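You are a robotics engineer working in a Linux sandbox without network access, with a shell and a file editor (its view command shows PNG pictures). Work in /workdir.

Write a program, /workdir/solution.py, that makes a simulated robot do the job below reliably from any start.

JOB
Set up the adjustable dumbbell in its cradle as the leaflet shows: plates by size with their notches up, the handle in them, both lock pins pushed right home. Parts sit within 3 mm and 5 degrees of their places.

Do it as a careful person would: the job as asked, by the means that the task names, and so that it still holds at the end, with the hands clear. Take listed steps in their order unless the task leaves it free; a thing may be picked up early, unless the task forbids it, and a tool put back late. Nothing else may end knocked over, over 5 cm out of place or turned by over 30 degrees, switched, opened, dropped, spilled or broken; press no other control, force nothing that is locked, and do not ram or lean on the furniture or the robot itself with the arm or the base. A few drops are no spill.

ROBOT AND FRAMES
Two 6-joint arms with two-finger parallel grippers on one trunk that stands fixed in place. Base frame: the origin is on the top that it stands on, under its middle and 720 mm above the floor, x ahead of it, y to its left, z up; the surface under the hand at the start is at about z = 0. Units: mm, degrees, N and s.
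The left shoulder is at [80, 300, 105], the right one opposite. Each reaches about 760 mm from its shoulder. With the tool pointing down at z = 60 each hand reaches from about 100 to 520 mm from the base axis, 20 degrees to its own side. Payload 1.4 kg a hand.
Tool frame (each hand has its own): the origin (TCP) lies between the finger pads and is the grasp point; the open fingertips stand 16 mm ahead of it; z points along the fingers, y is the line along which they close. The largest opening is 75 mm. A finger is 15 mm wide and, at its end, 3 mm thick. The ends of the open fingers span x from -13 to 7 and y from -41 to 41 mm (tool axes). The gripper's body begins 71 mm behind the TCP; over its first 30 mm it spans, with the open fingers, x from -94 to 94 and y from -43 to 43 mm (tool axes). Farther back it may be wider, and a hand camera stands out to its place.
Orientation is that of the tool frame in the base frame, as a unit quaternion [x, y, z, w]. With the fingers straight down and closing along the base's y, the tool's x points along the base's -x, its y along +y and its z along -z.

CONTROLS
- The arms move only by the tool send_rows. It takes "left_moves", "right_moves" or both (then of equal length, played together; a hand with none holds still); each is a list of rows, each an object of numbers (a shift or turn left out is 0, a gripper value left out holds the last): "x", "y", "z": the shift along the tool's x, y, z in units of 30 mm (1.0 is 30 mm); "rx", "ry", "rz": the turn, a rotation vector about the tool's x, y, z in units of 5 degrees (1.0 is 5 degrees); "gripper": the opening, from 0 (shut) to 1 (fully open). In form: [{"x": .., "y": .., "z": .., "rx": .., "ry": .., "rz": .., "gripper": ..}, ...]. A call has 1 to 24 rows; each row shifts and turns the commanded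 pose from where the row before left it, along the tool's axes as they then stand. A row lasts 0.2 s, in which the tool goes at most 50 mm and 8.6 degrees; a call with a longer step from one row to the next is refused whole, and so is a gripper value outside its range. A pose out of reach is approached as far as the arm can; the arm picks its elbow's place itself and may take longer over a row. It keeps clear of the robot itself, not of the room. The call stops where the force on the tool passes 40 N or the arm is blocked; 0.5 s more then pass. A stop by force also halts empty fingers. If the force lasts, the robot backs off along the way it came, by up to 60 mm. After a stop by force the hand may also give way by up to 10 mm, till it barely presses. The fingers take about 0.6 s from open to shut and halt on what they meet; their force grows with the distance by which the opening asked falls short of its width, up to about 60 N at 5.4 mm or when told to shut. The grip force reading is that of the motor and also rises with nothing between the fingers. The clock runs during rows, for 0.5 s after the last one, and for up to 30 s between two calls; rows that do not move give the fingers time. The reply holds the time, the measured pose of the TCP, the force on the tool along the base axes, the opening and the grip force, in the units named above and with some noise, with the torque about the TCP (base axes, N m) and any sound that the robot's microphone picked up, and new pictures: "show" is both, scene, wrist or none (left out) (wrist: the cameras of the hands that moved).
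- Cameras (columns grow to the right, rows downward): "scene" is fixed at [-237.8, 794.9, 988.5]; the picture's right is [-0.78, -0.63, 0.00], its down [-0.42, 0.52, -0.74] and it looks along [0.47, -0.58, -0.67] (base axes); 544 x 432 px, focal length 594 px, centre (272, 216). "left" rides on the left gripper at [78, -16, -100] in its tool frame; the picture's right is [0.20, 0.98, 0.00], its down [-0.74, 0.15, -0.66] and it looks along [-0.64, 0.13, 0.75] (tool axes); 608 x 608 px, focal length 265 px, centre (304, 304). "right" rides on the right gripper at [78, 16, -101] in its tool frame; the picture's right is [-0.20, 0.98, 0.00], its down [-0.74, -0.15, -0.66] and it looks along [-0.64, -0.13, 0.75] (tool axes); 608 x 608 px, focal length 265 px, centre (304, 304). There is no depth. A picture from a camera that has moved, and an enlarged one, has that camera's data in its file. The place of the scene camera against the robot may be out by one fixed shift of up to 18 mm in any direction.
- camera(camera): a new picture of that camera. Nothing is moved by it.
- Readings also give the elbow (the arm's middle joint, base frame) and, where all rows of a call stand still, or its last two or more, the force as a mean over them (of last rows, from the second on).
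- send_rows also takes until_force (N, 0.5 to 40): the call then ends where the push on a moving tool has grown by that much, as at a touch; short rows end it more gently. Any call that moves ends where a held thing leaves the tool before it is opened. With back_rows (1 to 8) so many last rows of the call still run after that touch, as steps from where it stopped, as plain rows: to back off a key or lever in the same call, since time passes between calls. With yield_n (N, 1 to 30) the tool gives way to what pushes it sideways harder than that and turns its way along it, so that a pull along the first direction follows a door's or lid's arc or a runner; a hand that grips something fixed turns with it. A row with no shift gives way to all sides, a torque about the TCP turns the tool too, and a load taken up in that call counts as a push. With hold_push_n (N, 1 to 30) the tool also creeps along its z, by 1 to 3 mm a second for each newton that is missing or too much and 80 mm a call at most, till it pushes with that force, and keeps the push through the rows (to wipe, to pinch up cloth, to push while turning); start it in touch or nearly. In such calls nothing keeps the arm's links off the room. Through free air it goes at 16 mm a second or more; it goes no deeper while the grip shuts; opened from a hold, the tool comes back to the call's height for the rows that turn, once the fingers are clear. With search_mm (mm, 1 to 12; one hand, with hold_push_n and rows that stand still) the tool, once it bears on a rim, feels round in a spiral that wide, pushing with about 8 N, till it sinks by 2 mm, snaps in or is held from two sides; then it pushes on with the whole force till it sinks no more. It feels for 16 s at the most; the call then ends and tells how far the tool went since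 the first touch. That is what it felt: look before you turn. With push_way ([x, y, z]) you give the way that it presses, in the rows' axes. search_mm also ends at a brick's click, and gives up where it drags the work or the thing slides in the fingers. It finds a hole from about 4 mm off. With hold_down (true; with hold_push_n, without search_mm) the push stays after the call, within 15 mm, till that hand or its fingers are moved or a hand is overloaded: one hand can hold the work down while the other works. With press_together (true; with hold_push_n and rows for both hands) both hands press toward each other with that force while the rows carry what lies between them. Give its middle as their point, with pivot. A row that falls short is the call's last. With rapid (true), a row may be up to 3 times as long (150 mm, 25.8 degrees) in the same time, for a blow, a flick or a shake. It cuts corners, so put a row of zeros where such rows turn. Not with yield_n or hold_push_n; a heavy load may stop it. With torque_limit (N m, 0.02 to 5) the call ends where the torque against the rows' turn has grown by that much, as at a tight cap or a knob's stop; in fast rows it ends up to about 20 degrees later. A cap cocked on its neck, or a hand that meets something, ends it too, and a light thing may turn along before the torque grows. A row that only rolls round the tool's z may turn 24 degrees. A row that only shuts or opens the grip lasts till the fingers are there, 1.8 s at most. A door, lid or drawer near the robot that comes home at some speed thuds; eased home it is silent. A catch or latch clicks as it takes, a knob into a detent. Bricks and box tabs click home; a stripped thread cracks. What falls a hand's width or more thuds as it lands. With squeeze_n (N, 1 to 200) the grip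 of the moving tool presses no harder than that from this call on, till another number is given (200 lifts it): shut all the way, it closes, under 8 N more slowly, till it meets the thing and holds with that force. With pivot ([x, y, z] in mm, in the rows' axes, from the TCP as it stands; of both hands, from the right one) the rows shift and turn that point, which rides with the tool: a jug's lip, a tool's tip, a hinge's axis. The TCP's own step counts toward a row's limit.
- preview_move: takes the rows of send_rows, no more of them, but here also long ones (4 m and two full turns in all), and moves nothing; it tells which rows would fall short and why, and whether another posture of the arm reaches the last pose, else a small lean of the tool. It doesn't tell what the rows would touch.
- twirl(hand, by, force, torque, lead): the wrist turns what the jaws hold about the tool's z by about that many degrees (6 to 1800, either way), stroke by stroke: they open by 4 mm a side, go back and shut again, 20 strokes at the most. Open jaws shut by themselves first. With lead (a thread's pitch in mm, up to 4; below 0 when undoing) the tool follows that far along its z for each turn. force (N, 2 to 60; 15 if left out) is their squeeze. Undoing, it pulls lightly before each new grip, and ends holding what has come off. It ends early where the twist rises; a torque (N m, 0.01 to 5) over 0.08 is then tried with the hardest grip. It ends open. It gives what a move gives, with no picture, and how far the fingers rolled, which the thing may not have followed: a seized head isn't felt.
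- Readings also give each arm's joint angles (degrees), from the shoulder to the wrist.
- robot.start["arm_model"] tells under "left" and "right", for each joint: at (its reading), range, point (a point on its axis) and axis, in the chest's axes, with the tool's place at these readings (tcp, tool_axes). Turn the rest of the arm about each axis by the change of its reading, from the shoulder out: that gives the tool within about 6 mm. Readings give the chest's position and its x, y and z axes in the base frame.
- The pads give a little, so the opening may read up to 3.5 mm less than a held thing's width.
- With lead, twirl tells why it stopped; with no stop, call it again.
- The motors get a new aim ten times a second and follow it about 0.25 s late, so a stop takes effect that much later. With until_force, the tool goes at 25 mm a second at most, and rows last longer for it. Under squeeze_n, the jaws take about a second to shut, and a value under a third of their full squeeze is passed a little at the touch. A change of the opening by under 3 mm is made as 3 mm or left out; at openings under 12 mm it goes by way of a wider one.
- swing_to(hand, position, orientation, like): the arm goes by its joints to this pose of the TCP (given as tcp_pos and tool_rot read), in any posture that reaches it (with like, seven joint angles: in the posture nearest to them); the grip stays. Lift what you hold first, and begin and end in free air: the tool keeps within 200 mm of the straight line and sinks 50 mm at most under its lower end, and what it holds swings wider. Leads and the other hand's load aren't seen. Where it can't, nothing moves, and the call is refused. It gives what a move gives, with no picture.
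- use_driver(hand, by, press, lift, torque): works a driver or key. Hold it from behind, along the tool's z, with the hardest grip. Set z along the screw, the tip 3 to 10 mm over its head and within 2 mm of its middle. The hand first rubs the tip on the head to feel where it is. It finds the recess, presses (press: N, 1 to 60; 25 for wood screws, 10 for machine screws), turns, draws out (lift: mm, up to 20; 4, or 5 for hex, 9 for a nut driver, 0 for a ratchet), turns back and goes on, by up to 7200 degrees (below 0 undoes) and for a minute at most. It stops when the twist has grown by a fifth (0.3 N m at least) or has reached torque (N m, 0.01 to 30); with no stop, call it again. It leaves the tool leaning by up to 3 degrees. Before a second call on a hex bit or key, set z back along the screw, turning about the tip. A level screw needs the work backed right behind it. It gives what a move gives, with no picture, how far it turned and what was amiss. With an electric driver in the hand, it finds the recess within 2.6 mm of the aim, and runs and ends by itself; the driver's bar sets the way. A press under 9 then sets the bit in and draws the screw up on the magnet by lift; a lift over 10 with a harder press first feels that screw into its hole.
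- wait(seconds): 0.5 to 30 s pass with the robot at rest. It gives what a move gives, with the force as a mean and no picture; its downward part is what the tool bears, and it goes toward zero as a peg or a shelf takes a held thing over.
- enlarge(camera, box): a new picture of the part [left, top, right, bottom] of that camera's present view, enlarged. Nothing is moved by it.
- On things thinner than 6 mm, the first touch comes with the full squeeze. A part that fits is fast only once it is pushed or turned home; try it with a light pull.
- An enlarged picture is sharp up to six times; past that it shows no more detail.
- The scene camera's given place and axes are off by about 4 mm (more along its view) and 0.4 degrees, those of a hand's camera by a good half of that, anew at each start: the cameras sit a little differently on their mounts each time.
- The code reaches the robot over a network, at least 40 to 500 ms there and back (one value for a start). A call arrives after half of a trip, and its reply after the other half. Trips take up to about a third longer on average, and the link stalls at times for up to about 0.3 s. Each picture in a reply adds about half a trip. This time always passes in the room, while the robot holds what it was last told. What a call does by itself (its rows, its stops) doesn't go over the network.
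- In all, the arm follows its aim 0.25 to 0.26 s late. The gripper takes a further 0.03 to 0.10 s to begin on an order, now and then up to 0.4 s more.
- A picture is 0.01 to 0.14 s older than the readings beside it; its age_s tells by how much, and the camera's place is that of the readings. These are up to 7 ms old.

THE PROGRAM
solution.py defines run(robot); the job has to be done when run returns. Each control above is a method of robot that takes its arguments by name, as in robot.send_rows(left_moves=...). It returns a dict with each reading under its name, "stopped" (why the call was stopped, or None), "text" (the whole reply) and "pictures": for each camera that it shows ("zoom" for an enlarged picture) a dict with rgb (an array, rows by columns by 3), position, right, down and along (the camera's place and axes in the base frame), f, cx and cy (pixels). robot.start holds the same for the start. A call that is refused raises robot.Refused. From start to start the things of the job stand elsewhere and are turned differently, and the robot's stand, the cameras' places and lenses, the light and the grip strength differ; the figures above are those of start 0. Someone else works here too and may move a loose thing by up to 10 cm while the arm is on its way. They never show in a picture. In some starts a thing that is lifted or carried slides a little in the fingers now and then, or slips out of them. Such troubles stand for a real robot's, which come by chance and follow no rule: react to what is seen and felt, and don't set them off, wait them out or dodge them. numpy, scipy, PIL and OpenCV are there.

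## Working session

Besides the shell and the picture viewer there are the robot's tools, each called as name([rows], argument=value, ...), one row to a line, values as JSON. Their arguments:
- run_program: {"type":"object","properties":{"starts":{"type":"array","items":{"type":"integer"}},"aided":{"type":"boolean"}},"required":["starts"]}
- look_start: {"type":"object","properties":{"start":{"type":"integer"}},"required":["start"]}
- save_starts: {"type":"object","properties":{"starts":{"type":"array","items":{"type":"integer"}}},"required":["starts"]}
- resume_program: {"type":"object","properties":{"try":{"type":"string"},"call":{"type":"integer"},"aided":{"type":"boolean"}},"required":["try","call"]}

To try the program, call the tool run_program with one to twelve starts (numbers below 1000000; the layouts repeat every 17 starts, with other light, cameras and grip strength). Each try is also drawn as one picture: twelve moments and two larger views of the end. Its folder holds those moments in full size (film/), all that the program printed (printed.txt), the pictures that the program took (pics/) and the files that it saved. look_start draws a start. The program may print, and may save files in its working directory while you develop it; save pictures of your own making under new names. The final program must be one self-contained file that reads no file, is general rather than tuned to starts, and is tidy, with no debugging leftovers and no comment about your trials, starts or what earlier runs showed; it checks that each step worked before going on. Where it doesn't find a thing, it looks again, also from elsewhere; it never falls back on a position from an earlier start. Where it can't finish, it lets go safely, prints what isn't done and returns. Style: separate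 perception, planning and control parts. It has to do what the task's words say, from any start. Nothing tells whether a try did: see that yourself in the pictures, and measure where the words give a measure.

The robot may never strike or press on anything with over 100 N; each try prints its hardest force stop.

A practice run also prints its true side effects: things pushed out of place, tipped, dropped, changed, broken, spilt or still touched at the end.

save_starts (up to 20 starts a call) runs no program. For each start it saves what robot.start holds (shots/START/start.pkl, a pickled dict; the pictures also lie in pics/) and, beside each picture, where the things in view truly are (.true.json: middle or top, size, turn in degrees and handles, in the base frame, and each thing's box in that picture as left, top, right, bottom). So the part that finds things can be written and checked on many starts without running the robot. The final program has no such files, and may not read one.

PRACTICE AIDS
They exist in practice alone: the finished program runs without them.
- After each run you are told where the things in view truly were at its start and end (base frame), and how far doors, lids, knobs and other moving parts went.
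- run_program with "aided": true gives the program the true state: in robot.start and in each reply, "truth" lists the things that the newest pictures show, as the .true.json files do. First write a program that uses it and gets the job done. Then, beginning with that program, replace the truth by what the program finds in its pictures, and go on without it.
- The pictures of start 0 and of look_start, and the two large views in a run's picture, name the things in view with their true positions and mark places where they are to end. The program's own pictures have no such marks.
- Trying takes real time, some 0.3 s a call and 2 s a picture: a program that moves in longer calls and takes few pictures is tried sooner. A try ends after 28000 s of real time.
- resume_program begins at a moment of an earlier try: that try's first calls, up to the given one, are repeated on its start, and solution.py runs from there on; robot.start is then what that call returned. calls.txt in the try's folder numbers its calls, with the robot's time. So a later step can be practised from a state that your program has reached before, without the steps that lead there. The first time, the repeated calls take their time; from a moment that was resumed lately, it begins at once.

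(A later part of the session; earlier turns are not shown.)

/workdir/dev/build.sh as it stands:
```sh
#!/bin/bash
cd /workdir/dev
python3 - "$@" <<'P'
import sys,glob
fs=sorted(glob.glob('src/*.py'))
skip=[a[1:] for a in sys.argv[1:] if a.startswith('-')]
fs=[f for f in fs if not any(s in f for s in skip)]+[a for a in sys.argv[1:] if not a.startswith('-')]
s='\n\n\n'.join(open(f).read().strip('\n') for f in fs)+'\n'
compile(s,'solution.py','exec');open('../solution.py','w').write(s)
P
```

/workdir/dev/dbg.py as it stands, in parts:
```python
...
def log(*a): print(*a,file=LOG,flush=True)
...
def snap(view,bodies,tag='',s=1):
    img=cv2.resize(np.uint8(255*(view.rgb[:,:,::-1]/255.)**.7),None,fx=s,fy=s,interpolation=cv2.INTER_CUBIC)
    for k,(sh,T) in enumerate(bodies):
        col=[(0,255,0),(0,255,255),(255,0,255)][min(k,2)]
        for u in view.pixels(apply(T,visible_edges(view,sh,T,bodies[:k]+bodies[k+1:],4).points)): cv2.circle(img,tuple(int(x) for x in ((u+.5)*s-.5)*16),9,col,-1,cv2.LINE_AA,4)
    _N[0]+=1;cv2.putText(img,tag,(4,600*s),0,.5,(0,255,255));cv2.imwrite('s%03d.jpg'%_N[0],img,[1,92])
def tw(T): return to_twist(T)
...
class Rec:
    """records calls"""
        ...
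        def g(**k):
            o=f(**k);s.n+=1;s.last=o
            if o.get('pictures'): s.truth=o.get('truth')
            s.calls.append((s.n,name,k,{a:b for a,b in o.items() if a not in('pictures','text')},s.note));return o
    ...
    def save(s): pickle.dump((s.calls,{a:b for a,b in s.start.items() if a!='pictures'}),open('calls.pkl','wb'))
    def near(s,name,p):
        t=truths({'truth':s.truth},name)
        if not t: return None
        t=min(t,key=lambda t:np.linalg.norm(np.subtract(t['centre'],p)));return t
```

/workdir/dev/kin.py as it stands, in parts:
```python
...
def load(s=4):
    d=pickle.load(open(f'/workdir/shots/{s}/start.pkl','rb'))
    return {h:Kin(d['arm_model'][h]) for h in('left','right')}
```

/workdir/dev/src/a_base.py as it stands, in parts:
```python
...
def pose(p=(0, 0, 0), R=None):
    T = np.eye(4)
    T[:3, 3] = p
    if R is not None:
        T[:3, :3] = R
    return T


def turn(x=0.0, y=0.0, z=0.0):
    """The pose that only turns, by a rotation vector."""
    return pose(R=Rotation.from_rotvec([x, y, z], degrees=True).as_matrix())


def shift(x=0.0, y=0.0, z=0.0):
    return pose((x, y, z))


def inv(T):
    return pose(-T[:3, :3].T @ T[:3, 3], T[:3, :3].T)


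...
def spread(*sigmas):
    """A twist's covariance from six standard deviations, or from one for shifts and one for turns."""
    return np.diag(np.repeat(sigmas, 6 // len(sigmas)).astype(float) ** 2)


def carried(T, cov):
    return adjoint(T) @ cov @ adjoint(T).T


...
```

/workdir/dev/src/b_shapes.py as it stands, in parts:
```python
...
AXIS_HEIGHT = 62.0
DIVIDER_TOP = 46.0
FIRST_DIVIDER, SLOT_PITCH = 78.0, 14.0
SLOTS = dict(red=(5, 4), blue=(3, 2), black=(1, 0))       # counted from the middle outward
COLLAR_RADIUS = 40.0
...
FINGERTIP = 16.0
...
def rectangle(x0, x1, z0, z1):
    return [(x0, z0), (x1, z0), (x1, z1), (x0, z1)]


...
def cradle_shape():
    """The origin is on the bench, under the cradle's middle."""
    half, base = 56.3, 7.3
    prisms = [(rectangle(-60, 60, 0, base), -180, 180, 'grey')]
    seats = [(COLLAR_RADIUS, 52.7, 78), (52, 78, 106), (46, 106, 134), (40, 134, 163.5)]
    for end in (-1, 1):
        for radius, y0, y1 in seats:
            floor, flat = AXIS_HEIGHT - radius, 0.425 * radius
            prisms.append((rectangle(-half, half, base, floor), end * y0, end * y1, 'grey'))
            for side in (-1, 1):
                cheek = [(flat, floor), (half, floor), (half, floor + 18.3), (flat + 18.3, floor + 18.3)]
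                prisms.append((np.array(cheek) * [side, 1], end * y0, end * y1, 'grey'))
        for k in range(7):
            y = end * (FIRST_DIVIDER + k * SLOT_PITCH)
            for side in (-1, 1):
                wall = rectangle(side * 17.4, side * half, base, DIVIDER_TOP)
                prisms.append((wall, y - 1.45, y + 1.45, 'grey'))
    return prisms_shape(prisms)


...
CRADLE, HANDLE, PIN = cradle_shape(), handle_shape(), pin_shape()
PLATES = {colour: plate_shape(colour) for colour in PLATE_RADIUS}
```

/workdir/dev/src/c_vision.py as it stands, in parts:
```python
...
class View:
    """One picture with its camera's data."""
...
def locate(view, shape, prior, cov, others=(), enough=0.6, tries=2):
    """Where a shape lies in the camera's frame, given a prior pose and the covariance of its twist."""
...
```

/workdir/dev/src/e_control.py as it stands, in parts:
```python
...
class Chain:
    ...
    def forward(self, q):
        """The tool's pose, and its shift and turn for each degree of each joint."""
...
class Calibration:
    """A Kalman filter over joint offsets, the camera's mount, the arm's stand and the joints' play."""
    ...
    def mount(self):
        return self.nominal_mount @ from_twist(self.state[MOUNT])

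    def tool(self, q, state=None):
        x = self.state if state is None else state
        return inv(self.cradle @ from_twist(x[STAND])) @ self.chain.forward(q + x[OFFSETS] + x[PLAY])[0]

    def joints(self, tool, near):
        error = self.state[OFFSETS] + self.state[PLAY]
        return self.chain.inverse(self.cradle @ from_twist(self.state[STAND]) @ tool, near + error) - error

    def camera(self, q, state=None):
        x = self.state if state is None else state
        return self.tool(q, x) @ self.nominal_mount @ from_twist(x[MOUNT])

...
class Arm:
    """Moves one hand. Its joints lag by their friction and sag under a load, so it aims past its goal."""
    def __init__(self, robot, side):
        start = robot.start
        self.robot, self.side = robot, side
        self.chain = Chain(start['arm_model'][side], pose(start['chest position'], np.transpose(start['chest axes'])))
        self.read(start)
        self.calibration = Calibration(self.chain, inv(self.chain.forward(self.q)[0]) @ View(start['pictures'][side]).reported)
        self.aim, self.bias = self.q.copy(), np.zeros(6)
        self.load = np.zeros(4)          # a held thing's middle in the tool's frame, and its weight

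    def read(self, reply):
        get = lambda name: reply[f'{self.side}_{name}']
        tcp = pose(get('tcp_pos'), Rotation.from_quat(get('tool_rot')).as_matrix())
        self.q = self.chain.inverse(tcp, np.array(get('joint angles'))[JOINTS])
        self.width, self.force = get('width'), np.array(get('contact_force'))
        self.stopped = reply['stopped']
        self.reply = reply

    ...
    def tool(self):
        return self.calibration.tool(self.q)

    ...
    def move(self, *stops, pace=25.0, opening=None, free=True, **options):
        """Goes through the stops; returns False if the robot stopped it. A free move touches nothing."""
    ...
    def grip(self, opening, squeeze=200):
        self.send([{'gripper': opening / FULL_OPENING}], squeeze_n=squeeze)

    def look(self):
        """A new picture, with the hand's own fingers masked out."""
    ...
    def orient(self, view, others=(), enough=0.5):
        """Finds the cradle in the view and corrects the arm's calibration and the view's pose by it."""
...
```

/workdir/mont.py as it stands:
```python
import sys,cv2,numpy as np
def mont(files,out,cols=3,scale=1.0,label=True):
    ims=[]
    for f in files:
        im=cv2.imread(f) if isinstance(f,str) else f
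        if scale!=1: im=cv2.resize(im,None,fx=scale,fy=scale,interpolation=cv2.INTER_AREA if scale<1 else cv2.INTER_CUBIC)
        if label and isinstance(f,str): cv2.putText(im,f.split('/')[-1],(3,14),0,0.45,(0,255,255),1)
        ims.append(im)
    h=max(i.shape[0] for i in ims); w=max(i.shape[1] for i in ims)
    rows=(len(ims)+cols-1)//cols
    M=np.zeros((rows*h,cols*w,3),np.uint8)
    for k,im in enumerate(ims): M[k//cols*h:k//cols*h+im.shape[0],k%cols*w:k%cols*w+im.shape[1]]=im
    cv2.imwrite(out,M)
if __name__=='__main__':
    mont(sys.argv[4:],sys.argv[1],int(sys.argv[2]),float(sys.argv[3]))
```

```bash
cd /workdir/runs/; sed 's/array//g' 008_start4/log.txt | cut -c1-190 | sed -n '1,32p;75,100p'; echo; grep -c wiggle 008*/log.txt; grep -c servo 008*/log.txt; grep STOP 008*/log.txt
```

```text
y0 -20.0
cradle 0.84 610
cradle 0.71 1541
cradle 0.82 460
[ 0.15  1.04 -1.61 -1.54  1.62 -0.78 -0.32  0.54  0.76  0.02 -0.01  0.01  8.62 -0.58 -0.2  -0.02  0.02 -0.58  0.06  0.    0.    0.01 -0.01 -0.12]
cradle 0.74 658
cradle 0.63 1550
cradle 0.73 473
[ 0.5  -0.04 -1.09 -1.09  0.94  3.98  0.16  0.12 -0.09  0.02 -0.02 -0.    8.17  1.02 -0.31  0.01  0.03  0.2   0.12  0.01  0.01  0.01 -0.07 -0.07]
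== (1, 'red', 0) call 16
 rack 18 0.58 0.49 93 [104.85 181.16  44.95  -0.65   0.19   0.33] (([105., 180.,  45.]), -90.0, 0)
 rack 20 0.71 0.56 83 [106.59 181.46  45.04  -1.05   0.26   0.05] (([105., 180.,  45.]), -90.0, 0)
 held 25 first 0.72 0.48 65 inhand [-2.25 -0.22 -1.88  1.47  0.41 -0.03] off [ 0.76  4.78 41.63 -0.02 -0.32 -0.05] (([ -1., 157., 103.]), -90.0, 1) w 9.6
 held 27 servo 0.73 0.50 60 inhand [-2.39 -0.32 -1.86  1.42  0.46 -0.05] off [ 0.63  1.63 31.08  0.21 -0.2   0.19] (([ -1., 154.,  92.]), -90.0, 1) w 9.6
 held 29 servo 0.72 0.53 58 inhand [-2.54 -0.25 -1.85  1.4   0.47 -0.08] off [-0.52 -0.46 27.73 -0.06  0.24  0.09] (([ -3., 152.,  89.]), -90.0, 1) w 9.6
 held 31 down 0.70 0.55 49 inhand [-2.54 -0.21 -1.93  1.39  0.29 -0.08] off [ 0.1  -0.15  2.54  0.05 -0.03 -0.15] (([ -2., 152.,  64.]), -91.0, 1) w 9.6
 end 34 0.72 0.56 [ 0.74  0.01  0.77 -0.08  0.72  0.02] (([  1., 153.,  62.]), -90.0, 0)
== (1, 'red', 1) call 34
 rack 36 0.51 0.47 124 [104.66 298.3   44.87  -0.43   0.37   0.3 ] (([105., 294.,  45.]), -90.0, 0)
 rack 38 0.54 0.55 93 [105.67 298.03  45.32  -0.89   0.4    0.07] (([105., 294.,  45.]), -90.0, 0)
 held 43 first 0.73 0.46 42 inhand [-1.12 -0.28 -2.72  0.72 -0.1  -0.09] off [-1.51  1.17 41.86  0.11  0.14 -0.71] (([ -3., 140., 103.]), -91.0, 1) w 9.7
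 held 45 servo 0.72 0.54 56 inhand [-1.15 -0.47 -2.72  0.62 -0.06 -0.09] off [ 0.65 -0.31 33.36  0.06 -0.22 -0.05] (([ -1., 138.,  95.]), -90.0, 1) w 9.7
 held 47 down 0.70 0.58 53 inhand [-1.16 -0.46 -2.77  0.54 -0.02 -0.11] off [-0.09 -0.04 11.65 -0.02  0.    0.26] (([ -2., 138.,  74.]), -90.0, 0) w 9.7
 end 50 0.71 0.64 [ 0.65  0.21  0.69 -0.    0.48  0.26] (([  1., 139.,  62.]), -90.0, 0)
[-0.26  0.24 -0.48 -1.68  1.77 -0.17 -1.44  1.18  1.19 -0.02 -0.06  0.02 10.05  2.69 -0.37  0.02  0.03  0.46  0.06 -0.03 -0.03 -0.03 -0.01 -0.08]
== (-1, 'red', 0) call 51
 rack 53 0.55 0.49 83 [ 106.14 -181.2    45.11    0.27    0.11   -0.33] (([ 105., -180.,   45.]), -90.0, 0)
 rack 55 0.61 0.48 77 [ 106.74 -181.34   45.2     0.59    0.17   -0.41] (([ 105., -180.,   45.]), -90.0, 0)
 held 60 first 0.66 0.37 89 inhand [-0.35  2.65 -1.22 -0.12  0.16 -0.82] off [-2.25 -3.41 38.95 -0.41  0.33  0.63] (([  -3., -156.,   99.]), -90.0, 0) w 9.6
 held 62 servo 0.67 0.35 96 inhand [-0.35  2.97 -1.16  0.03  0.11 -0.94] off [ 0.8  -1.57 32.59 -0.53  0.12  0.07] (([   0., -154.,   93.]), -91.0, 0) w 9.6
 held 64 servo 0.68 0.35 96 inhand [-0.35  3.09 -1.2   0.2   0.05 -1.06] off [ 0.06  0.23 32.83  0.17 -0.43  0.15] (([   0., -152.,   93.]), -91.0, 1) w 9.6
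 held 66 down 0.67 0.33 101 inhand [-0.43  3.38 -1.28  0.3   0.13 -1.2 ] off [-1.8   0.89 25.52  0.93 -1.47  0.24] (([  -3., -152.,   86.]), -91.0, 2) w 9.6
 held 160 down 0.64 0.37 81 inhand [-0.88  4.16 -1.29 -0.06  0.19  0.38] off [-0.89 -0.43 14.89 -0.08  0.17 -0.14] (([  -1., -111.,   76.]), -90.0, 0) w 9.7
 end 163 0.61 0.50 [ 0.04 -0.27  0.71  0.08  1.09 -0.05] (([   1., -112.,   62.]), -90.0, 0)
[-0.23  0.58 -0.98 -1.9   0.54  4.   -0.07  1.19 -1.03 -0.03 -0.1  -0.05 14.14 -0.12 -1.98  0.24  0.07 -0.56  0.09  0.08 -0.04 -0.08 -0.03  0.01]
== (1, 'black', 0) call 164
 rack 166 0.38 0.60 108 [105.24 220.54  57.33   0.22   0.1   -0.36] (([105., 218.,  57.]), -90.0, 0)
 rack 168 0.40 0.60 111 [105.33 221.96  57.76   0.01   0.25  -0.26] (([105., 218.,  57.]), -90.0, 0)
 held 173 first 0.63 0.56 74 inhand [ 1.38 -0.41  1.23 -1.   -0.52  0.33] off [-1.8  -0.63 55.04  0.75  0.07 -0.4 ] (([ -3.,  96., 116.]), -90.0, 0) w 9.8
 held 175 servo 0.64 0.57 74 inhand [ 1.34 -0.53  1.2  -1.12 -0.5   0.33] off [-0.43 -0.19 43.05  0.24  0.06 -0.21] (([ -1.,  97., 105.]), -90.0, 1) w 9.8
 held 177 down 0.64 0.61 74 inhand [ 1.3  -0.64  1.22 -1.27 -0.45  0.39] off [ 1.2   1.59 10.34  0.09 -0.21 -0.06] (([ 0., 98., 72.]), -90.0, 1) w 9.8
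 end 180 0.62 0.50 [ 0.26  0.19  0.7  -0.37  0.86 -0.2 ] (([ 0., 98., 62.]), -90.0, 0)
== (1, 'black', 1) call 180
 rack 182 0.31 0.60 118 [105.29 335.34  57.3    0.21   0.03  -0.47] (([105., 332.,  57.]), -90.0, 0)
 rack 184 0.53 0.58 97 [105.15 335.15  57.33   0.25  -0.02  -0.51] (([105., 332.,  57.]), -90.0, 0)
 held 189 first 0.62 0.52 70 inhand [-0.81  0.24  0.37 -0.21  0.33  0.93] off [-0.13  0.91 52.36  0.18 -0.31 -0.38] (([ -2.,  85., 114.]), -89.0, 0) w 9.8
 held 191 servo 0.62 0.58 77 inhand [-0.89  0.24  0.39 -0.21  0.4   0.93] off [ 1.5  -0.62 44.31 -0.07 -0.36 -0.07] (([  0.,  83., 106.]), -89.0, 0) w 9.8
 held 193 down 0.63 0.64 80 inhand [-1.04  0.2   0.43 -0.2   0.58  0.96] off [ 1.86  0.53 16.45 -0.02 -0.57 -0.09] (([ 0., 84., 78.]), -89.0, 0) w 9.8
 end 196 0.59 0.54 [-0.08  0.07  0.29  0.06  0.73 -0.08] (([ 0., 84., 62.]), -90.0, 0)
[-0.16  0.4  -0.62 -1.68  1.75 -0.3  -1.73  1.16  1.08  0.02 -0.02 -0.06 10.32  1.92 -0.44 -0.02  0.08  0.46  0.1   0.   -0.03 -0.03 -0.03 -0.05]
== (-1, 'black', 0) call 197
 rack 199 0.46 0.46 109 [ 106.12 -258.79   57.17   -0.03    0.22    0.48] (([ 105., -256.,   57.]), -90.0, 0)
 rack 201 0.49 0.46 102 [ 106.18 -258.58   56.91    0.09    0.34    0.65] (([ 105., -256.,   57.]), -90.0, 0)
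 held 206 first 0.50 0.34 105 inhand [-0.32  3.06 -0.2  -0.12 -0.16 -0.45] off [-1.13 -1.37 52.32  0.2   0.21  0.24] (([ -1., -99., 113.]), -90.0, 0) w 9.8
 held 208 servo 0.52 0.33 107 inhand [-0.28  3.15 -0.31 -0.09 -0.19 -0.52] off [ 0.6  -0.77 46.   -0.35 -0.32  0.23] (([  1., -99., 106.]), -90.0, 1) w 9.8
 held 210 servo 0.50 0.33 104 inhand [-0.24  3.04 -0.32 -0.19 -0.26 -0.57] off [-0.18  0.95 41.78  0.3   0.09  0.08] (([  0., -97., 102.]), -90.0, 0) w 9.8
 held 212 servo 0.53 0.32 107 inhand [-0.25  3.   -0.32 -0.21 -0.28 -0.59] off [ 0.35 -0.45 41.53 -0.11 -0.14 -0.  ] (([  1., -98., 102.]), -91.0, 0) w 9.8
 held 214 down 0.54 0.37 91 inhand [-0.15  3.16 -0.2  -0.24 -0.43 -0.78] off [-1.41  0.27  8.87  0.24  0.21  0.22] (([ -1., -98.,  70.]), -90.0, 0) w 9.8

008_start11/log.txt:0
008_start4/log.txt:4
008_start11/log.txt:23
008_start4/log.txt:18
```

```bash
cd /workdir/runs/008_start4; ls pics | sed -n 30,36p; python3 - <<'E'
import cv2,numpy as np,glob
fs=sorted(glob.glob('s*.jpg'));print(len(fs))
def c(f): return cv2.resize(cv2.imread(f)[30:380,170:440],None,fx=2,fy=2,interpolation=cv2.INTER_CUBIC)
cv2.imwrite('../../pics/m.png',np.vstack([np.hstack([c(fs[i]) for i in (4,5,6)]),np.hstack([c(fs[i]) for i in (-4,-1,-5)])]))
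E
```

```text
040_left.png
043_left.json
043_left.png
046_left.json
046_left.png
048_left.json
048_left.png
28
```

View /workdir/pics/m.png

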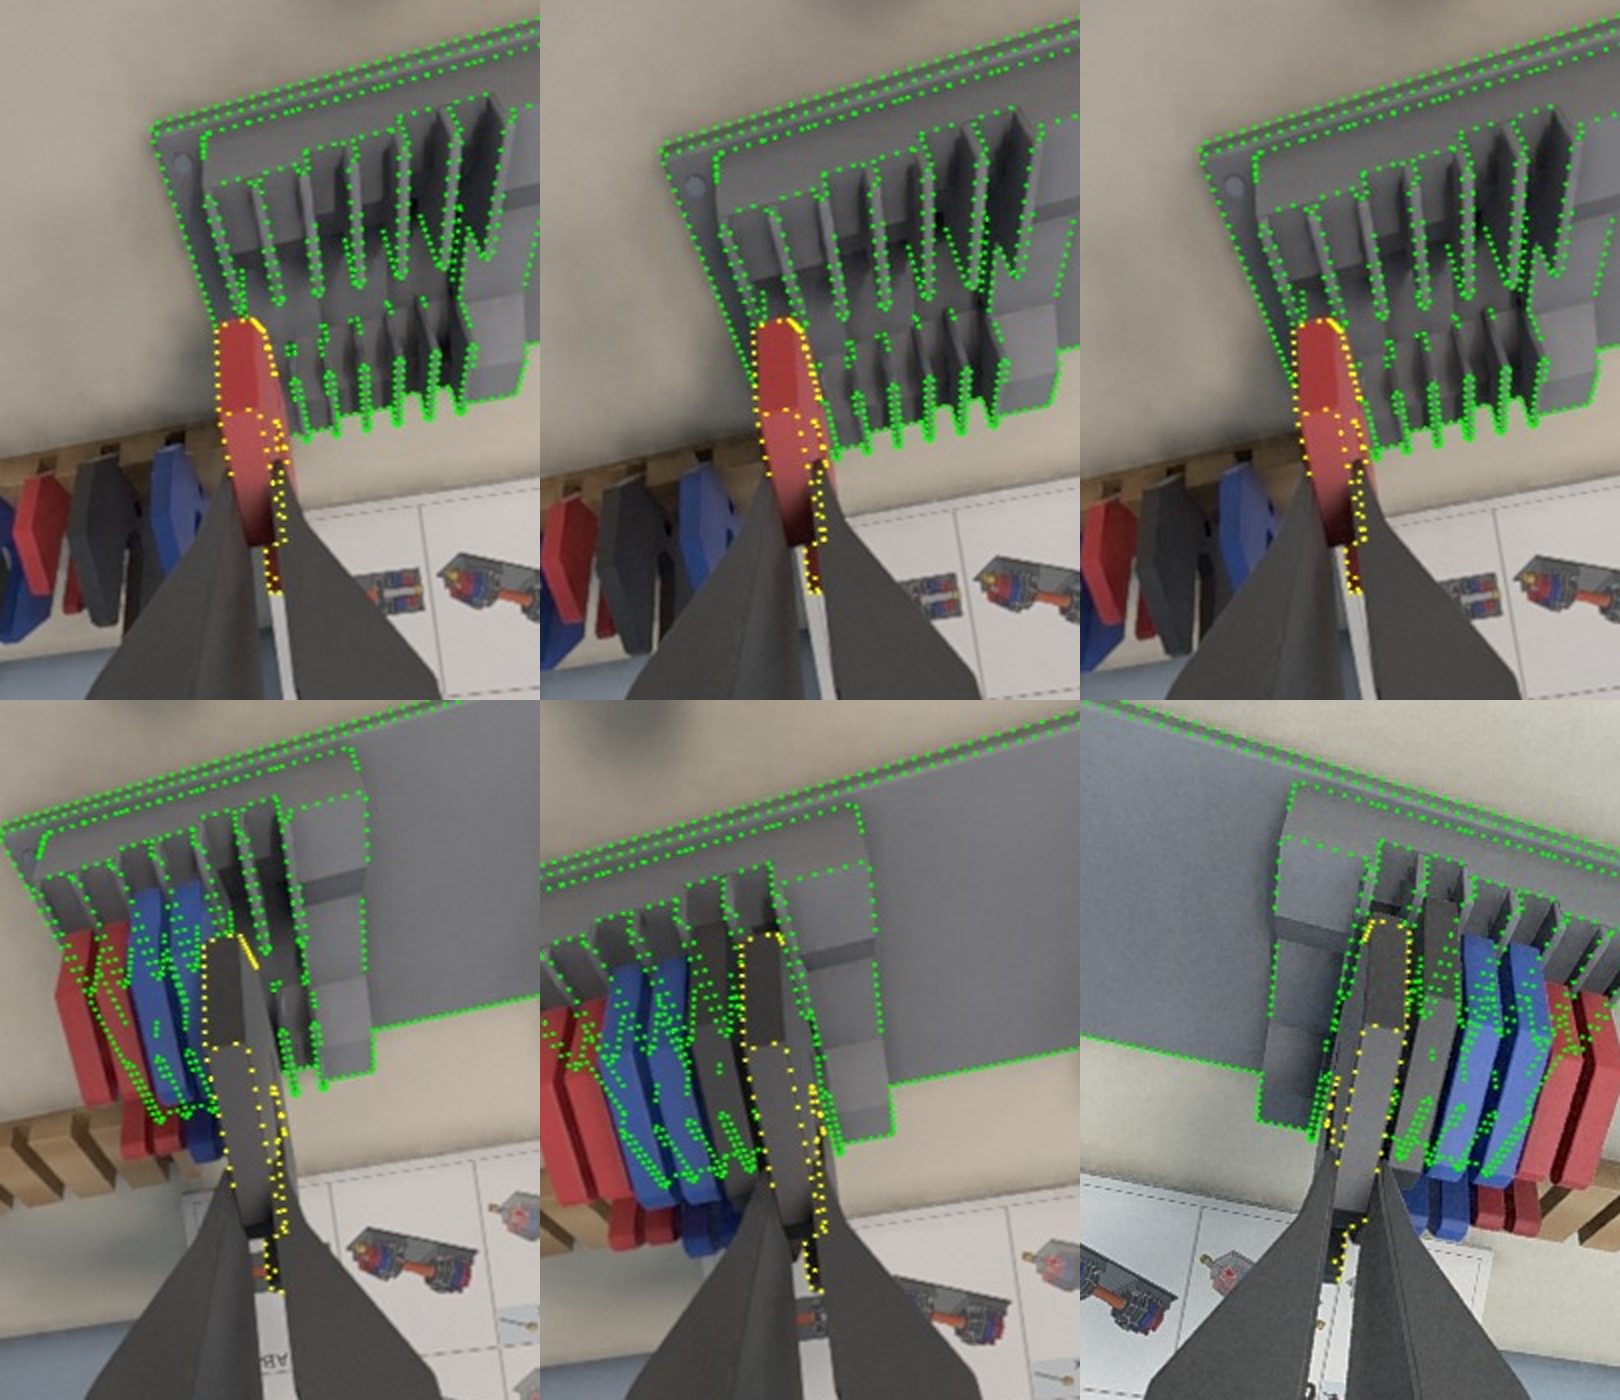

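```bash
cd /workdir/dev; tail -4 ../runs/008_start4/calls.txt | cut -c1-200; tail -2 ../runs/008_start11/calls.txt | cut -c1-200; python3 - <<'E'
s=open('src/b_shapes.py').read()
s=s.replace("DIVIDER_TOP = 46.0","DIVIDER_TOP = 45.4").replace("FIRST_DIVIDER, SLOT_PITCH = 78.0, 14.0","FIRST_DIVIDER, SLOT_PITCH = 76.9, 13.8")
s=s.replace("half, base = 56.3, 7.3","half, base = 55.5, 7.2").replace("rectangle(-60, 60, 0, base), -180, 180","rectangle(-59.1, 59.1, 0, base), -177.4, 177.4")
s=s.replace("[(COLLAR_RADIUS, 52.7, 78), (52, 78, 106), (46, 106, 134), (40, 134, 163.5)]","[(COLLAR_RADIUS, 52, 76.9), (52, 76.9, 104.5), (46, 104.5, 132.1), (40, 132.1, 161.1)]")
s=s.replace("floor + 18.3), (flat + 18.3, floor + 18.3)","floor + 18), (flat + 18, floor + 18)").replace("side * 17.4","side * 17.15").replace("y - 1.45, y + 1.45","y - 1.4, y + 1.4")
open('src/b_shapes.py','w').write(s)
s=open('src/e_control.py').read()
s=s.replace("        self.calibration = Calibration(self.chain, inv(self.chain.forward(self.q)[0]) @ View(start['pictures'][side]).reported)",
"        camera = View(start['pictures'][side]).reported\n        self.calibration = Calibration(self.chain, inv(self.chain.forward(self.q)[0]) @ camera)")
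open('src/e_control.py','w').write(s)
E
cat >> dbg.py <<'E'
def full_start(robot):
    st=dict(robot.start);st['pictures']=dict(st.get('pictures') or {})
    for h in('left','right'):
        if h not in st['pictures']: st['pictures'][h]=robot.camera(camera=h)['pictures'][h]
    robot.start=st
E
cat > e6.py <<'E'
DOWN=pose(R=np.diag([-1.,1,-1]))
def hand(p,yaw=0,pitch=0,tilt=0): return shift(*p)@turn(y=-tilt)@turn(z=yaw)@turn(y=-pitch)@DOWN@shift(z=-FINGERTIP)
def run(robot):
    robot=Rec(robot)
    try: main(robot)
    finally: robot.save()
def main(robot):
    log(robot.start.keys())
    try: log(len(open('/workdir/runs/008_start4/log.txt').read()))
    except Exception as x: log(x)
    full_start(robot)
    y0,hx,hy,hyaw=-20,202,-42,-2
    C=shift(350,y0,0)
    arms={1:Arm(robot,'left'),-1:Arm(robot,'right')}
    oth=[(PLATES[c],shift(0,e*(FIRST_DIVIDER+SLOT_PITCH*(k+.5)),62)) for c in SLOTS for k in SLOTS[c] for e in(1,-1)]
    def go(a,*s,**k):
        robot.note=('move',a.side,a.load.copy())
        ok=a.move(*s,**k);g=s[-1];robot.calls[-1]+=(dict(aim=a.aim.copy(),q=a.q.copy(),goal=a.calibration.joints(g,a.q),free=k.get('free',True)),)
        log('   go',robot.n,'err',np.r_[a.tool[:3,3]-g[:3,3],tw(a.tool@inv(g))[3:]],'q',a.q.round(),'c-q',a.aim-a.q,'F',a.force,a.stopped or '')
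        return ok
    def tr(T,name='plate'):
        t=robot.near(name,(C@T)[:3,3]);return t and (np.subtract(t['centre'],C[:3,3]),t['yaw'],t['tilt'])
    for e,a in arms.items():
        a.calibration.cradle=C
        for g in[hand((20,e*130,150),0,20),hand((-20,e*60,140),-20*e,15),hand((0,e*140,135),-60*e,20)]:
            go(a,g,opening=75);v=a.look();F=a.orient(v,oth);log('cradle',round(F.support,2),F.count)
        log(a.calibration.state)
        if e==1: go(a,hand((0,e*280,140),-45,20))
    a=arms[-1];cal=a.calibration
    P=shift(hx-350,hy-y0,40)@turn(z=hyaw)
    G=shift(z=0)@turn(y=-8)@turn(z=90)@turn(y=-8)@DOWN@shift(z=-3)
    go(a,shift(z=100)@P@G,opening=60)
    for dz in(50,0):
        v=a.look();F=a.orient(v,oth+[(HANDLE,P)]);T=inv(v.pose)
        f=locate(v,HANDLE,T@P,carried(inv(P),v.doubt)+spread(3,3,.5,.3,.5,2),[],.5);P=v.pose@f.pose
        log(' handle',robot.n,'%.2f %.2f'%(F.support,f.support),f.count,tw(P),tr(P,'dumbbell handle'));snap(v,[(CRADLE,F.pose),(HANDLE,f.pose)])
        go(a,shift(z=dz)@P@G,pace=12)
    v=a.look();snap(v,[(HANDLE,inv(v.pose)@P)])
    a.grip(0);H=inv(a.tool)@P;log('w',a.width)
    a.load=np.r_[H[:3,3],6]
    go(a,shift(z=100)@P@G,pace=12)
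    S=shift(0,0,62)
    def held(sp,tag):
        nonlocal H
        v=a.look();F=a.orient(v,oth+[(HANDLE,a.tool@H)]);T=inv(v.pose)
        f=locate(v,HANDLE,inv(cal.mount)@H,sp,[(s,T@p) for s,p in oth]+[(CRADLE,T)],enough=.5)
        H=cal.mount@f.pose;W=a.tool@H
        log(' held',robot.n,tag,'%.2f %.2f'%(F.support,f.support),F.count,f.count,'inhand',tw(inv(H)@inv(G)),'off',tw(inv(S)@W),tr(W,'dumbbell handle'),'w',a.width)
        snap(v,[(CRADLE,F.pose),(HANDLE,f.pose)],str(robot.n))
        return tw(inv(S)@W)
    held(spread(2,2,2,3,3,2),'lift')
    go(a,shift(0,0,82)@S@inv(H),pace=15)
    held(spread(1,1,1,1,1,1),'over')
    for dz in (72,70,40,40,25,-3):
        go(a,shift(0,0,dz)@S@inv(H),pace=5,free=dz>60)
        held(spread(1,1,1,1,1,1),'dz%d'%dz)
    a.load[3]=0;go(a,S@inv(H),pace=5,free=False);a.grip(45)
    go(a,shift(z=110)@a.tool,pace=15)
    v=a.look();F=a.orient(v,oth+[(HANDLE,S)]);T=inv(v.pose)
    f=locate(v,HANDLE,T@S,spread(2,1,3,1,3,1),[(s,T@p) for s,p in oth]+[(CRADLE,T)],.5);W=v.pose@f.pose;snap(v,[(CRADLE,F.pose),(HANDLE,f.pose)])
    log(' end',robot.n,'%.2f %.2f'%(F.support,f.support),tw(inv(S)@W),tr(W,'dumbbell handle'))
E
./build.sh dbg.py e6.py
```

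```text
231 382.4 s send_rows
232 384.0 s send_rows
233 384.2 s camera
234 388.4 s send_rows
235 342.1 s camera
236 345.9 s send_rows
```

resume_program(try="008_start4", call=234, aided=true)

```text
start 4: the program ran to its end; ended at 479 s after 42 calls; force stops 1, the hardest at 80 N; side effects: none; picture: runs/009_start4/film.png
truly, at the start (base frame, mm): large weight plate middle [455.0, 312.0, 57.0], turned -90.0 degrees; large weight plate middle [455.0, 198.0, 57.0], turned -90.0 degrees; medium weight plate middle [455.0, 350.0, 51.0], turned -90.0 degrees; medium weight plate middle [455.0, 236.0, 51.0], turned -90.0 degrees; small weight plate middle [455.0, 160.0, 45.0], turned -90.0 degrees; small weight plate middle [455.0, 274.0, 45.0], turned -90.0 degrees; lock pin middle [230.0, 268.0, 12.0], turned -1.0 degrees; large weight plate middle [455.0, -390.0, 57.0], turned -90.0 degrees; large weight plate middle [455.0, -276.0, 57.0], turned -90.0 degrees; medium weight plate middle [455.0, -238.0, 51.0], turned -90.0 degrees; medium weight plate middle [455.0, -352.0, 51.0], turned -90.0 degrees; small weight plate middle [455.0, -200.0, 45.0], turned -90.0 degrees; small weight plate middle [455.0, -314.0, 45.0], turned -90.0 degrees; lock pin middle [230.0, -308.0, 12.0], turned -179.0 degrees; dumbbell handle middle [202.0, -42.0, 40.0], turned -92.0 degrees; steel handle weight middle [230.0, 495.0, 50.0], turned -90.0 degrees
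truly, at the end (base frame, mm): large weight plate middle [351.0, 65.0, 63.0], turned -90.0 degrees; large weight plate middle [351.0, 78.0, 62.0], turned -90.0 degrees; medium weight plate middle [351.0, 91.0, 62.0], turned -90.0 degrees; medium weight plate middle [351.0, 105.0, 62.0], turned -90.0 degrees; small weight plate middle [349.0, 133.0, 62.0], turned -89.0 degrees; small weight plate middle [350.0, 119.0, 62.0], turned -90.0 degrees; lock pin middle [230.0, 268.0, 12.0], turned -1.0 degrees; large weight plate middle [349.0, -105.0, 65.0], turned -90.0 degrees; large weight plate middle [351.0, -117.0, 62.0], turned -90.0 degrees; medium weight plate middle [350.0, -145.0, 62.0], turned -90.0 degrees; medium weight plate middle [351.0, -132.0, 62.0], turned -90.0 degrees; small weight plate middle [350.0, -172.0, 62.0], turned -90.0 degrees; small weight plate middle [350.0, -159.0, 62.0], turned -90.0 degrees; lock pin middle [230.0, -308.0, 12.0], turned -179.0 degrees; dumbbell handle middle [356.0, -18.0, 111.0], turned -87.0 degrees; dumbbell leaflet middle [626.0, -5.0, 133.0], turned -92.0 degrees
```

```bash
cd /workdir/runs/009_start4; sed 's/array//g' log.txt | cut -c1-260; python3 ../../mont.py ../../pics/m.png 4 0.75 s*.jpg
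```

```text
dict_keys(['stopped', 'text', 'time', 'left_tcp_pos', 'left_tool_rot', 'left_contact_force', 'left_wrist_torque', 'left_width', 'left_gripper_force', 'left_joint angles', 'left_elbow', 'right_tcp_pos', 'right_tool_rot', 'right_contact_force', 'right_wrist_torq
12764
   go 3 err [-0.93  0.2  -0.84  0.1   0.66 -0.56] q [ 33.  13.  81.  70. 100.  31.] c-q [ 0.4   0.33 -0.34 -0.02  0.98  1.02] F [-1.7  1.  -1.2] 
cradle 0.43 227
   go 5 err [-1.3  -1.18 -1.02  0.07  0.25  0.14] q [41. 23. 70. 77. 91. 19.] c-q [ 0.15  0.31 -0.46  0.06 -0.15 -0.34] F [-0.5  0.8 -0.3] 
cradle 0.34 831
   go 7 err [-1.57  0.89 -0.84  0.39  0.22  0.08] q [ 27.  12.  85.  70.  75. -33.] c-q [-0.47 -0.85  0.55 -0.08 -0.46 -0.36] F [ 1.1 -0.7  0.6] 
cradle 0.29 749
[ 0.45 -0.2  -0.03 -3.66  3.28 -0.98  0.01 -0.09 -0.01 -0.02  0.    0.01 20.39  2.8   0.14 -0.01  0.02 -3.    0.   -0.   -0.   -0.    0.01 -0.  ]
   go 9 err [-0.39  0.13  1.3   0.05 -0.09  0.02] q [  4.   5.  92.  72.  73. -41.] c-q [-0.43 -0.74 -0.46 -0.19 -0.41 -0.33] F [ 0.8 -0.5 -0.6] 
   go 10 err [2.47 0.7  0.16 0.17 0.55 0.38] q [27.  8. 86. 68. 98. 25.] c-q [ 0.61 -0.29  0.55 -0.11  1.11  0.99] F [-1.1 -0.6 -1.4] 
cradle 0.53 254
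   go 12 err [-0.   -0.2   1.82  0.19 -0.1  -0.06] q [39. 12. 84. 72. 94. 14.] c-q [ 0.63  0.25  0.29 -0.06  0.07 -0.01] F [ 0.4  0.6 -0.2] 
cradle 0.58 763
   go 14 err [-1.17 -0.02 -1.26 -0.1   0.43 -0.17] q [ 23.   4.  95.  67.  77. -39.] c-q [-0.05 -1.24  1.34 -0.15  0.03 -0.23] F [ 1.  -0.4  0.3] 
cradle 0.39 750
[ 0.2  -0.69  0.17 -1.6   0.51  3.12 -0.38  0.23  0.66  0.04 -0.03  0.02  2.96 -4.    0.15 -0.    0.02  0.8   0.14  0.07  0.03 -0.02 -0.02 -0.1 ]
   go 16 err [ 1.1  -1.15 -0.45  0.29 -0.35  0.04] q [ 65.   3.  98.  71.  94. -27.] c-q [ 0.75  0.63 -0.54  0.5   0.92  1.  ] F [-0.3 -1.1 -1. ] 
 handle 17 0.59 0.55 376 [-146.38  -21.39   39.58    0.07    0.03   -1.56] (([-148.,  -22.,   40.]), -92.0, 0)
   go 18 err [-0.3  -0.48  0.55 -0.04  0.15 -0.46] q [ 65.   5. 106.  60.  93. -27.] c-q [ 0.15  0.49  0.98 -0.76 -0.01 -0.39] F [0.5 0.2 0.4] 
 handle 19 0.59 0.53 337 [-146.65  -21.31   39.39    0.3     0.1    -1.69] (([-148.,  -22.,   40.]), -92.0, 0)
   go 20 err [-0.77 -1.04 -0.49 -0.18  0.05  0.2 ] q [ 65.   8. 115.  48.  93. -28.] c-q [ 0.05  0.58  0.71 -0.72 -0.03 -0.17] F [-0.2  0.3  0.4] 
w 27.2
   go 23 err [ 1.47 -1.19 -0.65  0.01 -0.08 -0.2 ] q [ 65.   5.  96.  71.  93. -28.] c-q [ 0.39 -0.5  -1.84  0.42  2.    0.61] F [-0.5 -2.2 -7.1] 
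 held 24 lift 0.47 0.58 391 169 inhand [-3.4  -0.66 -2.23  0.11 -0.27  0.56] off [-143.6   -21.11   77.84    0.02    0.48   -2.23] (([-146.,  -21.,  140.]), -93.0, 0) w 27.2
   go 25 err [-21.47  -3.78   4.88  -0.61   4.22  -0.87] q [ 48.  26.  66.  81.  87. -45.] c-q [-0.51 -0.58 -0.83 -4.67  3.48 -2.44] F [-5.1 -0.9 -4.3] 
 held 26 over 0.31 0.18 158 181 inhand [-2.55 -0.4  -2.15  0.36 -0.22  1.39] off [-24.19  -3.52  86.25  -0.89   4.22  -1.71] (([-26.,  -5., 150.]), -92.0, 10) w 26.9
   go 27 err [-16.82  -0.31   9.17   0.25   2.53  -0.53] q [ 48.  25.  69.  77.  88. -46.] c-q [-1.37  0.06  1.18 -8.61  5.44 -4.27] F [-8.9  0.   6. ] 
 held 28 dz72 0.16 0.14 121 182 inhand [-2.6  -0.28 -2.29  0.47 -0.07  1.53] off [-18.78   0.02  80.71   0.11   2.5   -0.68] (([-21.,  -2., 145.]), -91.0, 14) w 26.9
   go 29 err [ 8.03  5.14 -3.22  0.7  -1.8   4.16] q [ 47.  26.  72.  71.  89. -52.] c-q [-1.25  0.1  -0.31 -5.93  5.57  0.07] F [-4.1  1.3 -3.4] 
 held 30 dz70 0.15 0.05 130 177 inhand [-2.88  0.22 -2.33  0.97  0.    1.05] off [ 6.52  5.41 66.25  0.16 -1.84  4.67] (([  4.,   4., 133.]), -88.0, 25) w 26.9
   go 31 err [ 8.37  4.52 20.55  1.79 -3.42  4.37] q [ 47.  24.  77.  66.  89. -52.] c-q [-1.27  0.69  1.55 -6.28  4.16  4.59] F [-4.3  0.7  8.4] 
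 held 32 dz40 0.17 0.04 138 176 inhand [-3.33  0.03 -2.39  0.67 -0.02  0.75] off [ 6.96  5.64 60.41  2.06 -3.23  4.68] (([  4.,   4., 128.]), -88.0, 25) w 26.9
   go 33 err [ 8.53  4.09 19.29  1.76 -3.4   4.56] q [ 47.  24.  77.  66.  90. -52.] c-q [-1.22  2.06  1.18 -5.06  4.78  4.83] F [-4.7 -2.1  7.6] 
 held 34 dz40 0.17 0.05 139 174 inhand [-3.59 -0.02 -2.35  0.4  -0.04  0.58] off [ 6.83  5.24 59.27  1.97 -3.27  4.73] (([  4.,   4., 127.]), -89.0, 25) w 26.9
   go 35 err [ 8.75  4.72 33.6   2.58 -4.15  4.73] q [ 47.  23.  79.  64.  90. -52.] c-q [-1.25  3.19  2.69 -7.42  4.26  4.97] F [-7.  -2.8 13.9] 
 held 36 dz25 0.12 0.05 155 175 inhand [-3.71 -0.15 -2.49  0.24  0.04  0.45] off [ 6.94  5.48 58.48  2.66 -4.05  4.96] (([  4.,   4., 127.]), -89.0, 25) w 26.9
   go 37 err [ 8.4   4.98 58.56  3.91 -6.05  4.96] q [ 48.  21.  83.  60.  90. -52.] c-q [-1.5   6.19  3.75 -9.17  3.8   5.1 ] F [-9.1 -3.9 24.2] 
 held 38 dz-3 0.12 0.04 157 188 inhand [-4.52 -0.29 -2.66  0.07  0.06 -0.5 ] off [ 7.08  6.28 55.72  4.07 -5.96  5.99] (([  3.,   3., 125.]), -89.0, 24) w 26.9
   go 39 err [ 8.61  5.21 51.4   3.6  -5.69  5.91] q [ 48.  21.  83.  60.  90. -52.] c-q [-1.47  7.34  4.02 -7.83  3.01  6.21] F [-10.5  -4.9  27.2] 
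   go 41 err [16.64  9.5  29.66  3.6  -5.12  2.45] q [ 46.  29.  48.  84.  91. -52.] c-q [-0.65  1.15  6.89 -5.2   2.99  2.85] F [-1.6 -1.4 -1.3] 
 end 42 0.58 0.07 [-1.65  0.08  1.03  0.17  0.02  0.07] (([  6.,   2., 111.]), -87.0, 26)
```

View /workdir/pics/m.png

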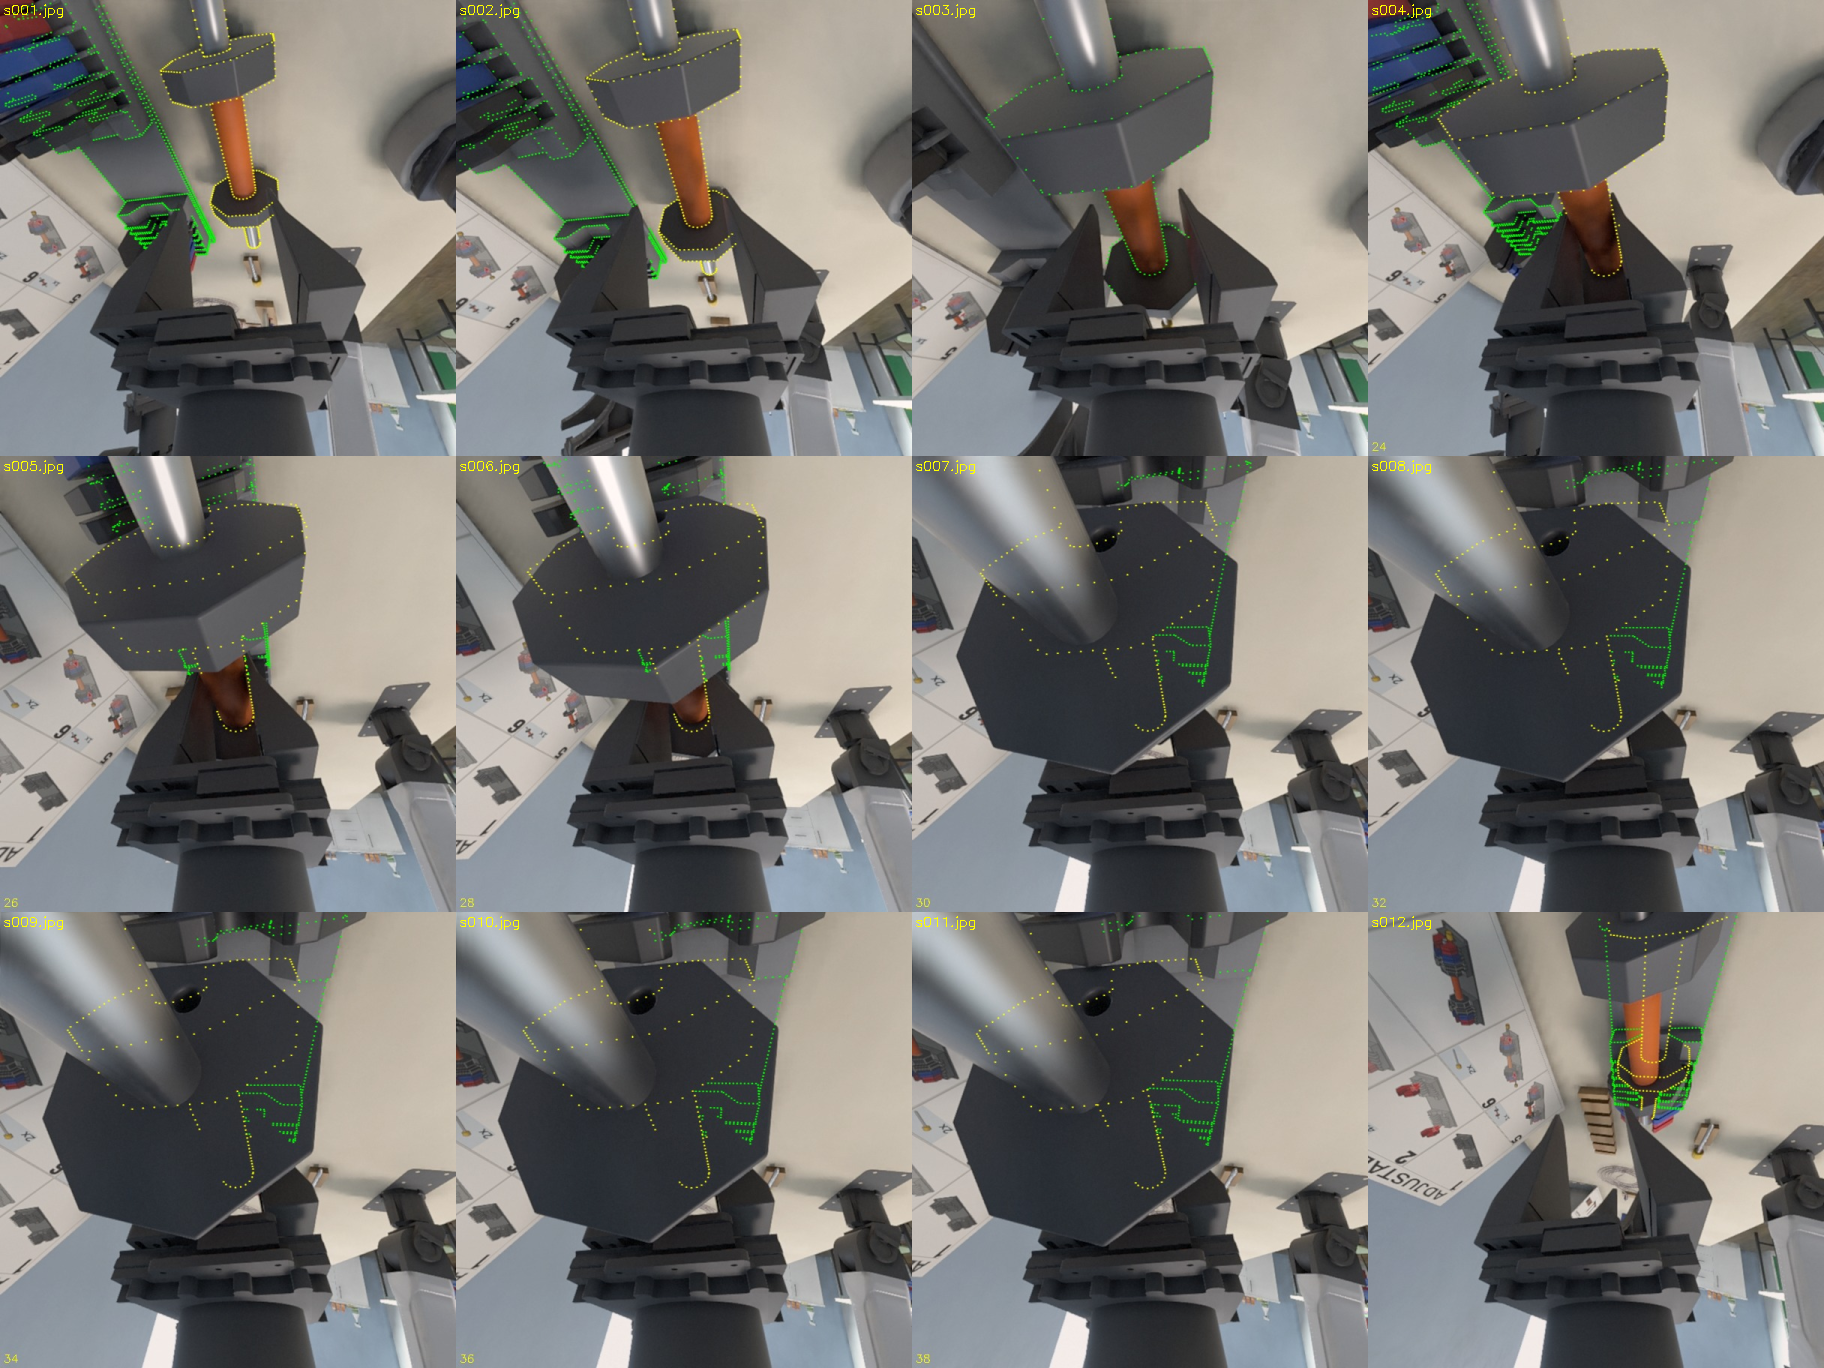

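```bash
cd /workdir/runs/009_start4; python3 - <<'E'
import pickle
c,st=pickle.load(open('calls.pkl','rb'))
for x in c:
    o=x[3]
    if o.get('stopped') or x[0] in(21,22,39,40,41): print(x[0],x[1],str(x[2])[:100],o.get('stopped'),o['right_contact_force'],o['right_width'],o['right_gripper_force'],[k for k in o if 'sound' in k])
print(c[39][3])
E
tail -5 calls.txt; cat printed.txt | head
```

```text
272 468.9 s camera
273 474.8 s send_rows
274 475.9 s send_rows
275 478.9 s send_rows
276 479.1 s cameraTraceback (most recent call last):
  File "<stdin>", line 5, in <module>
KeyError: 'right_contact_force'
```

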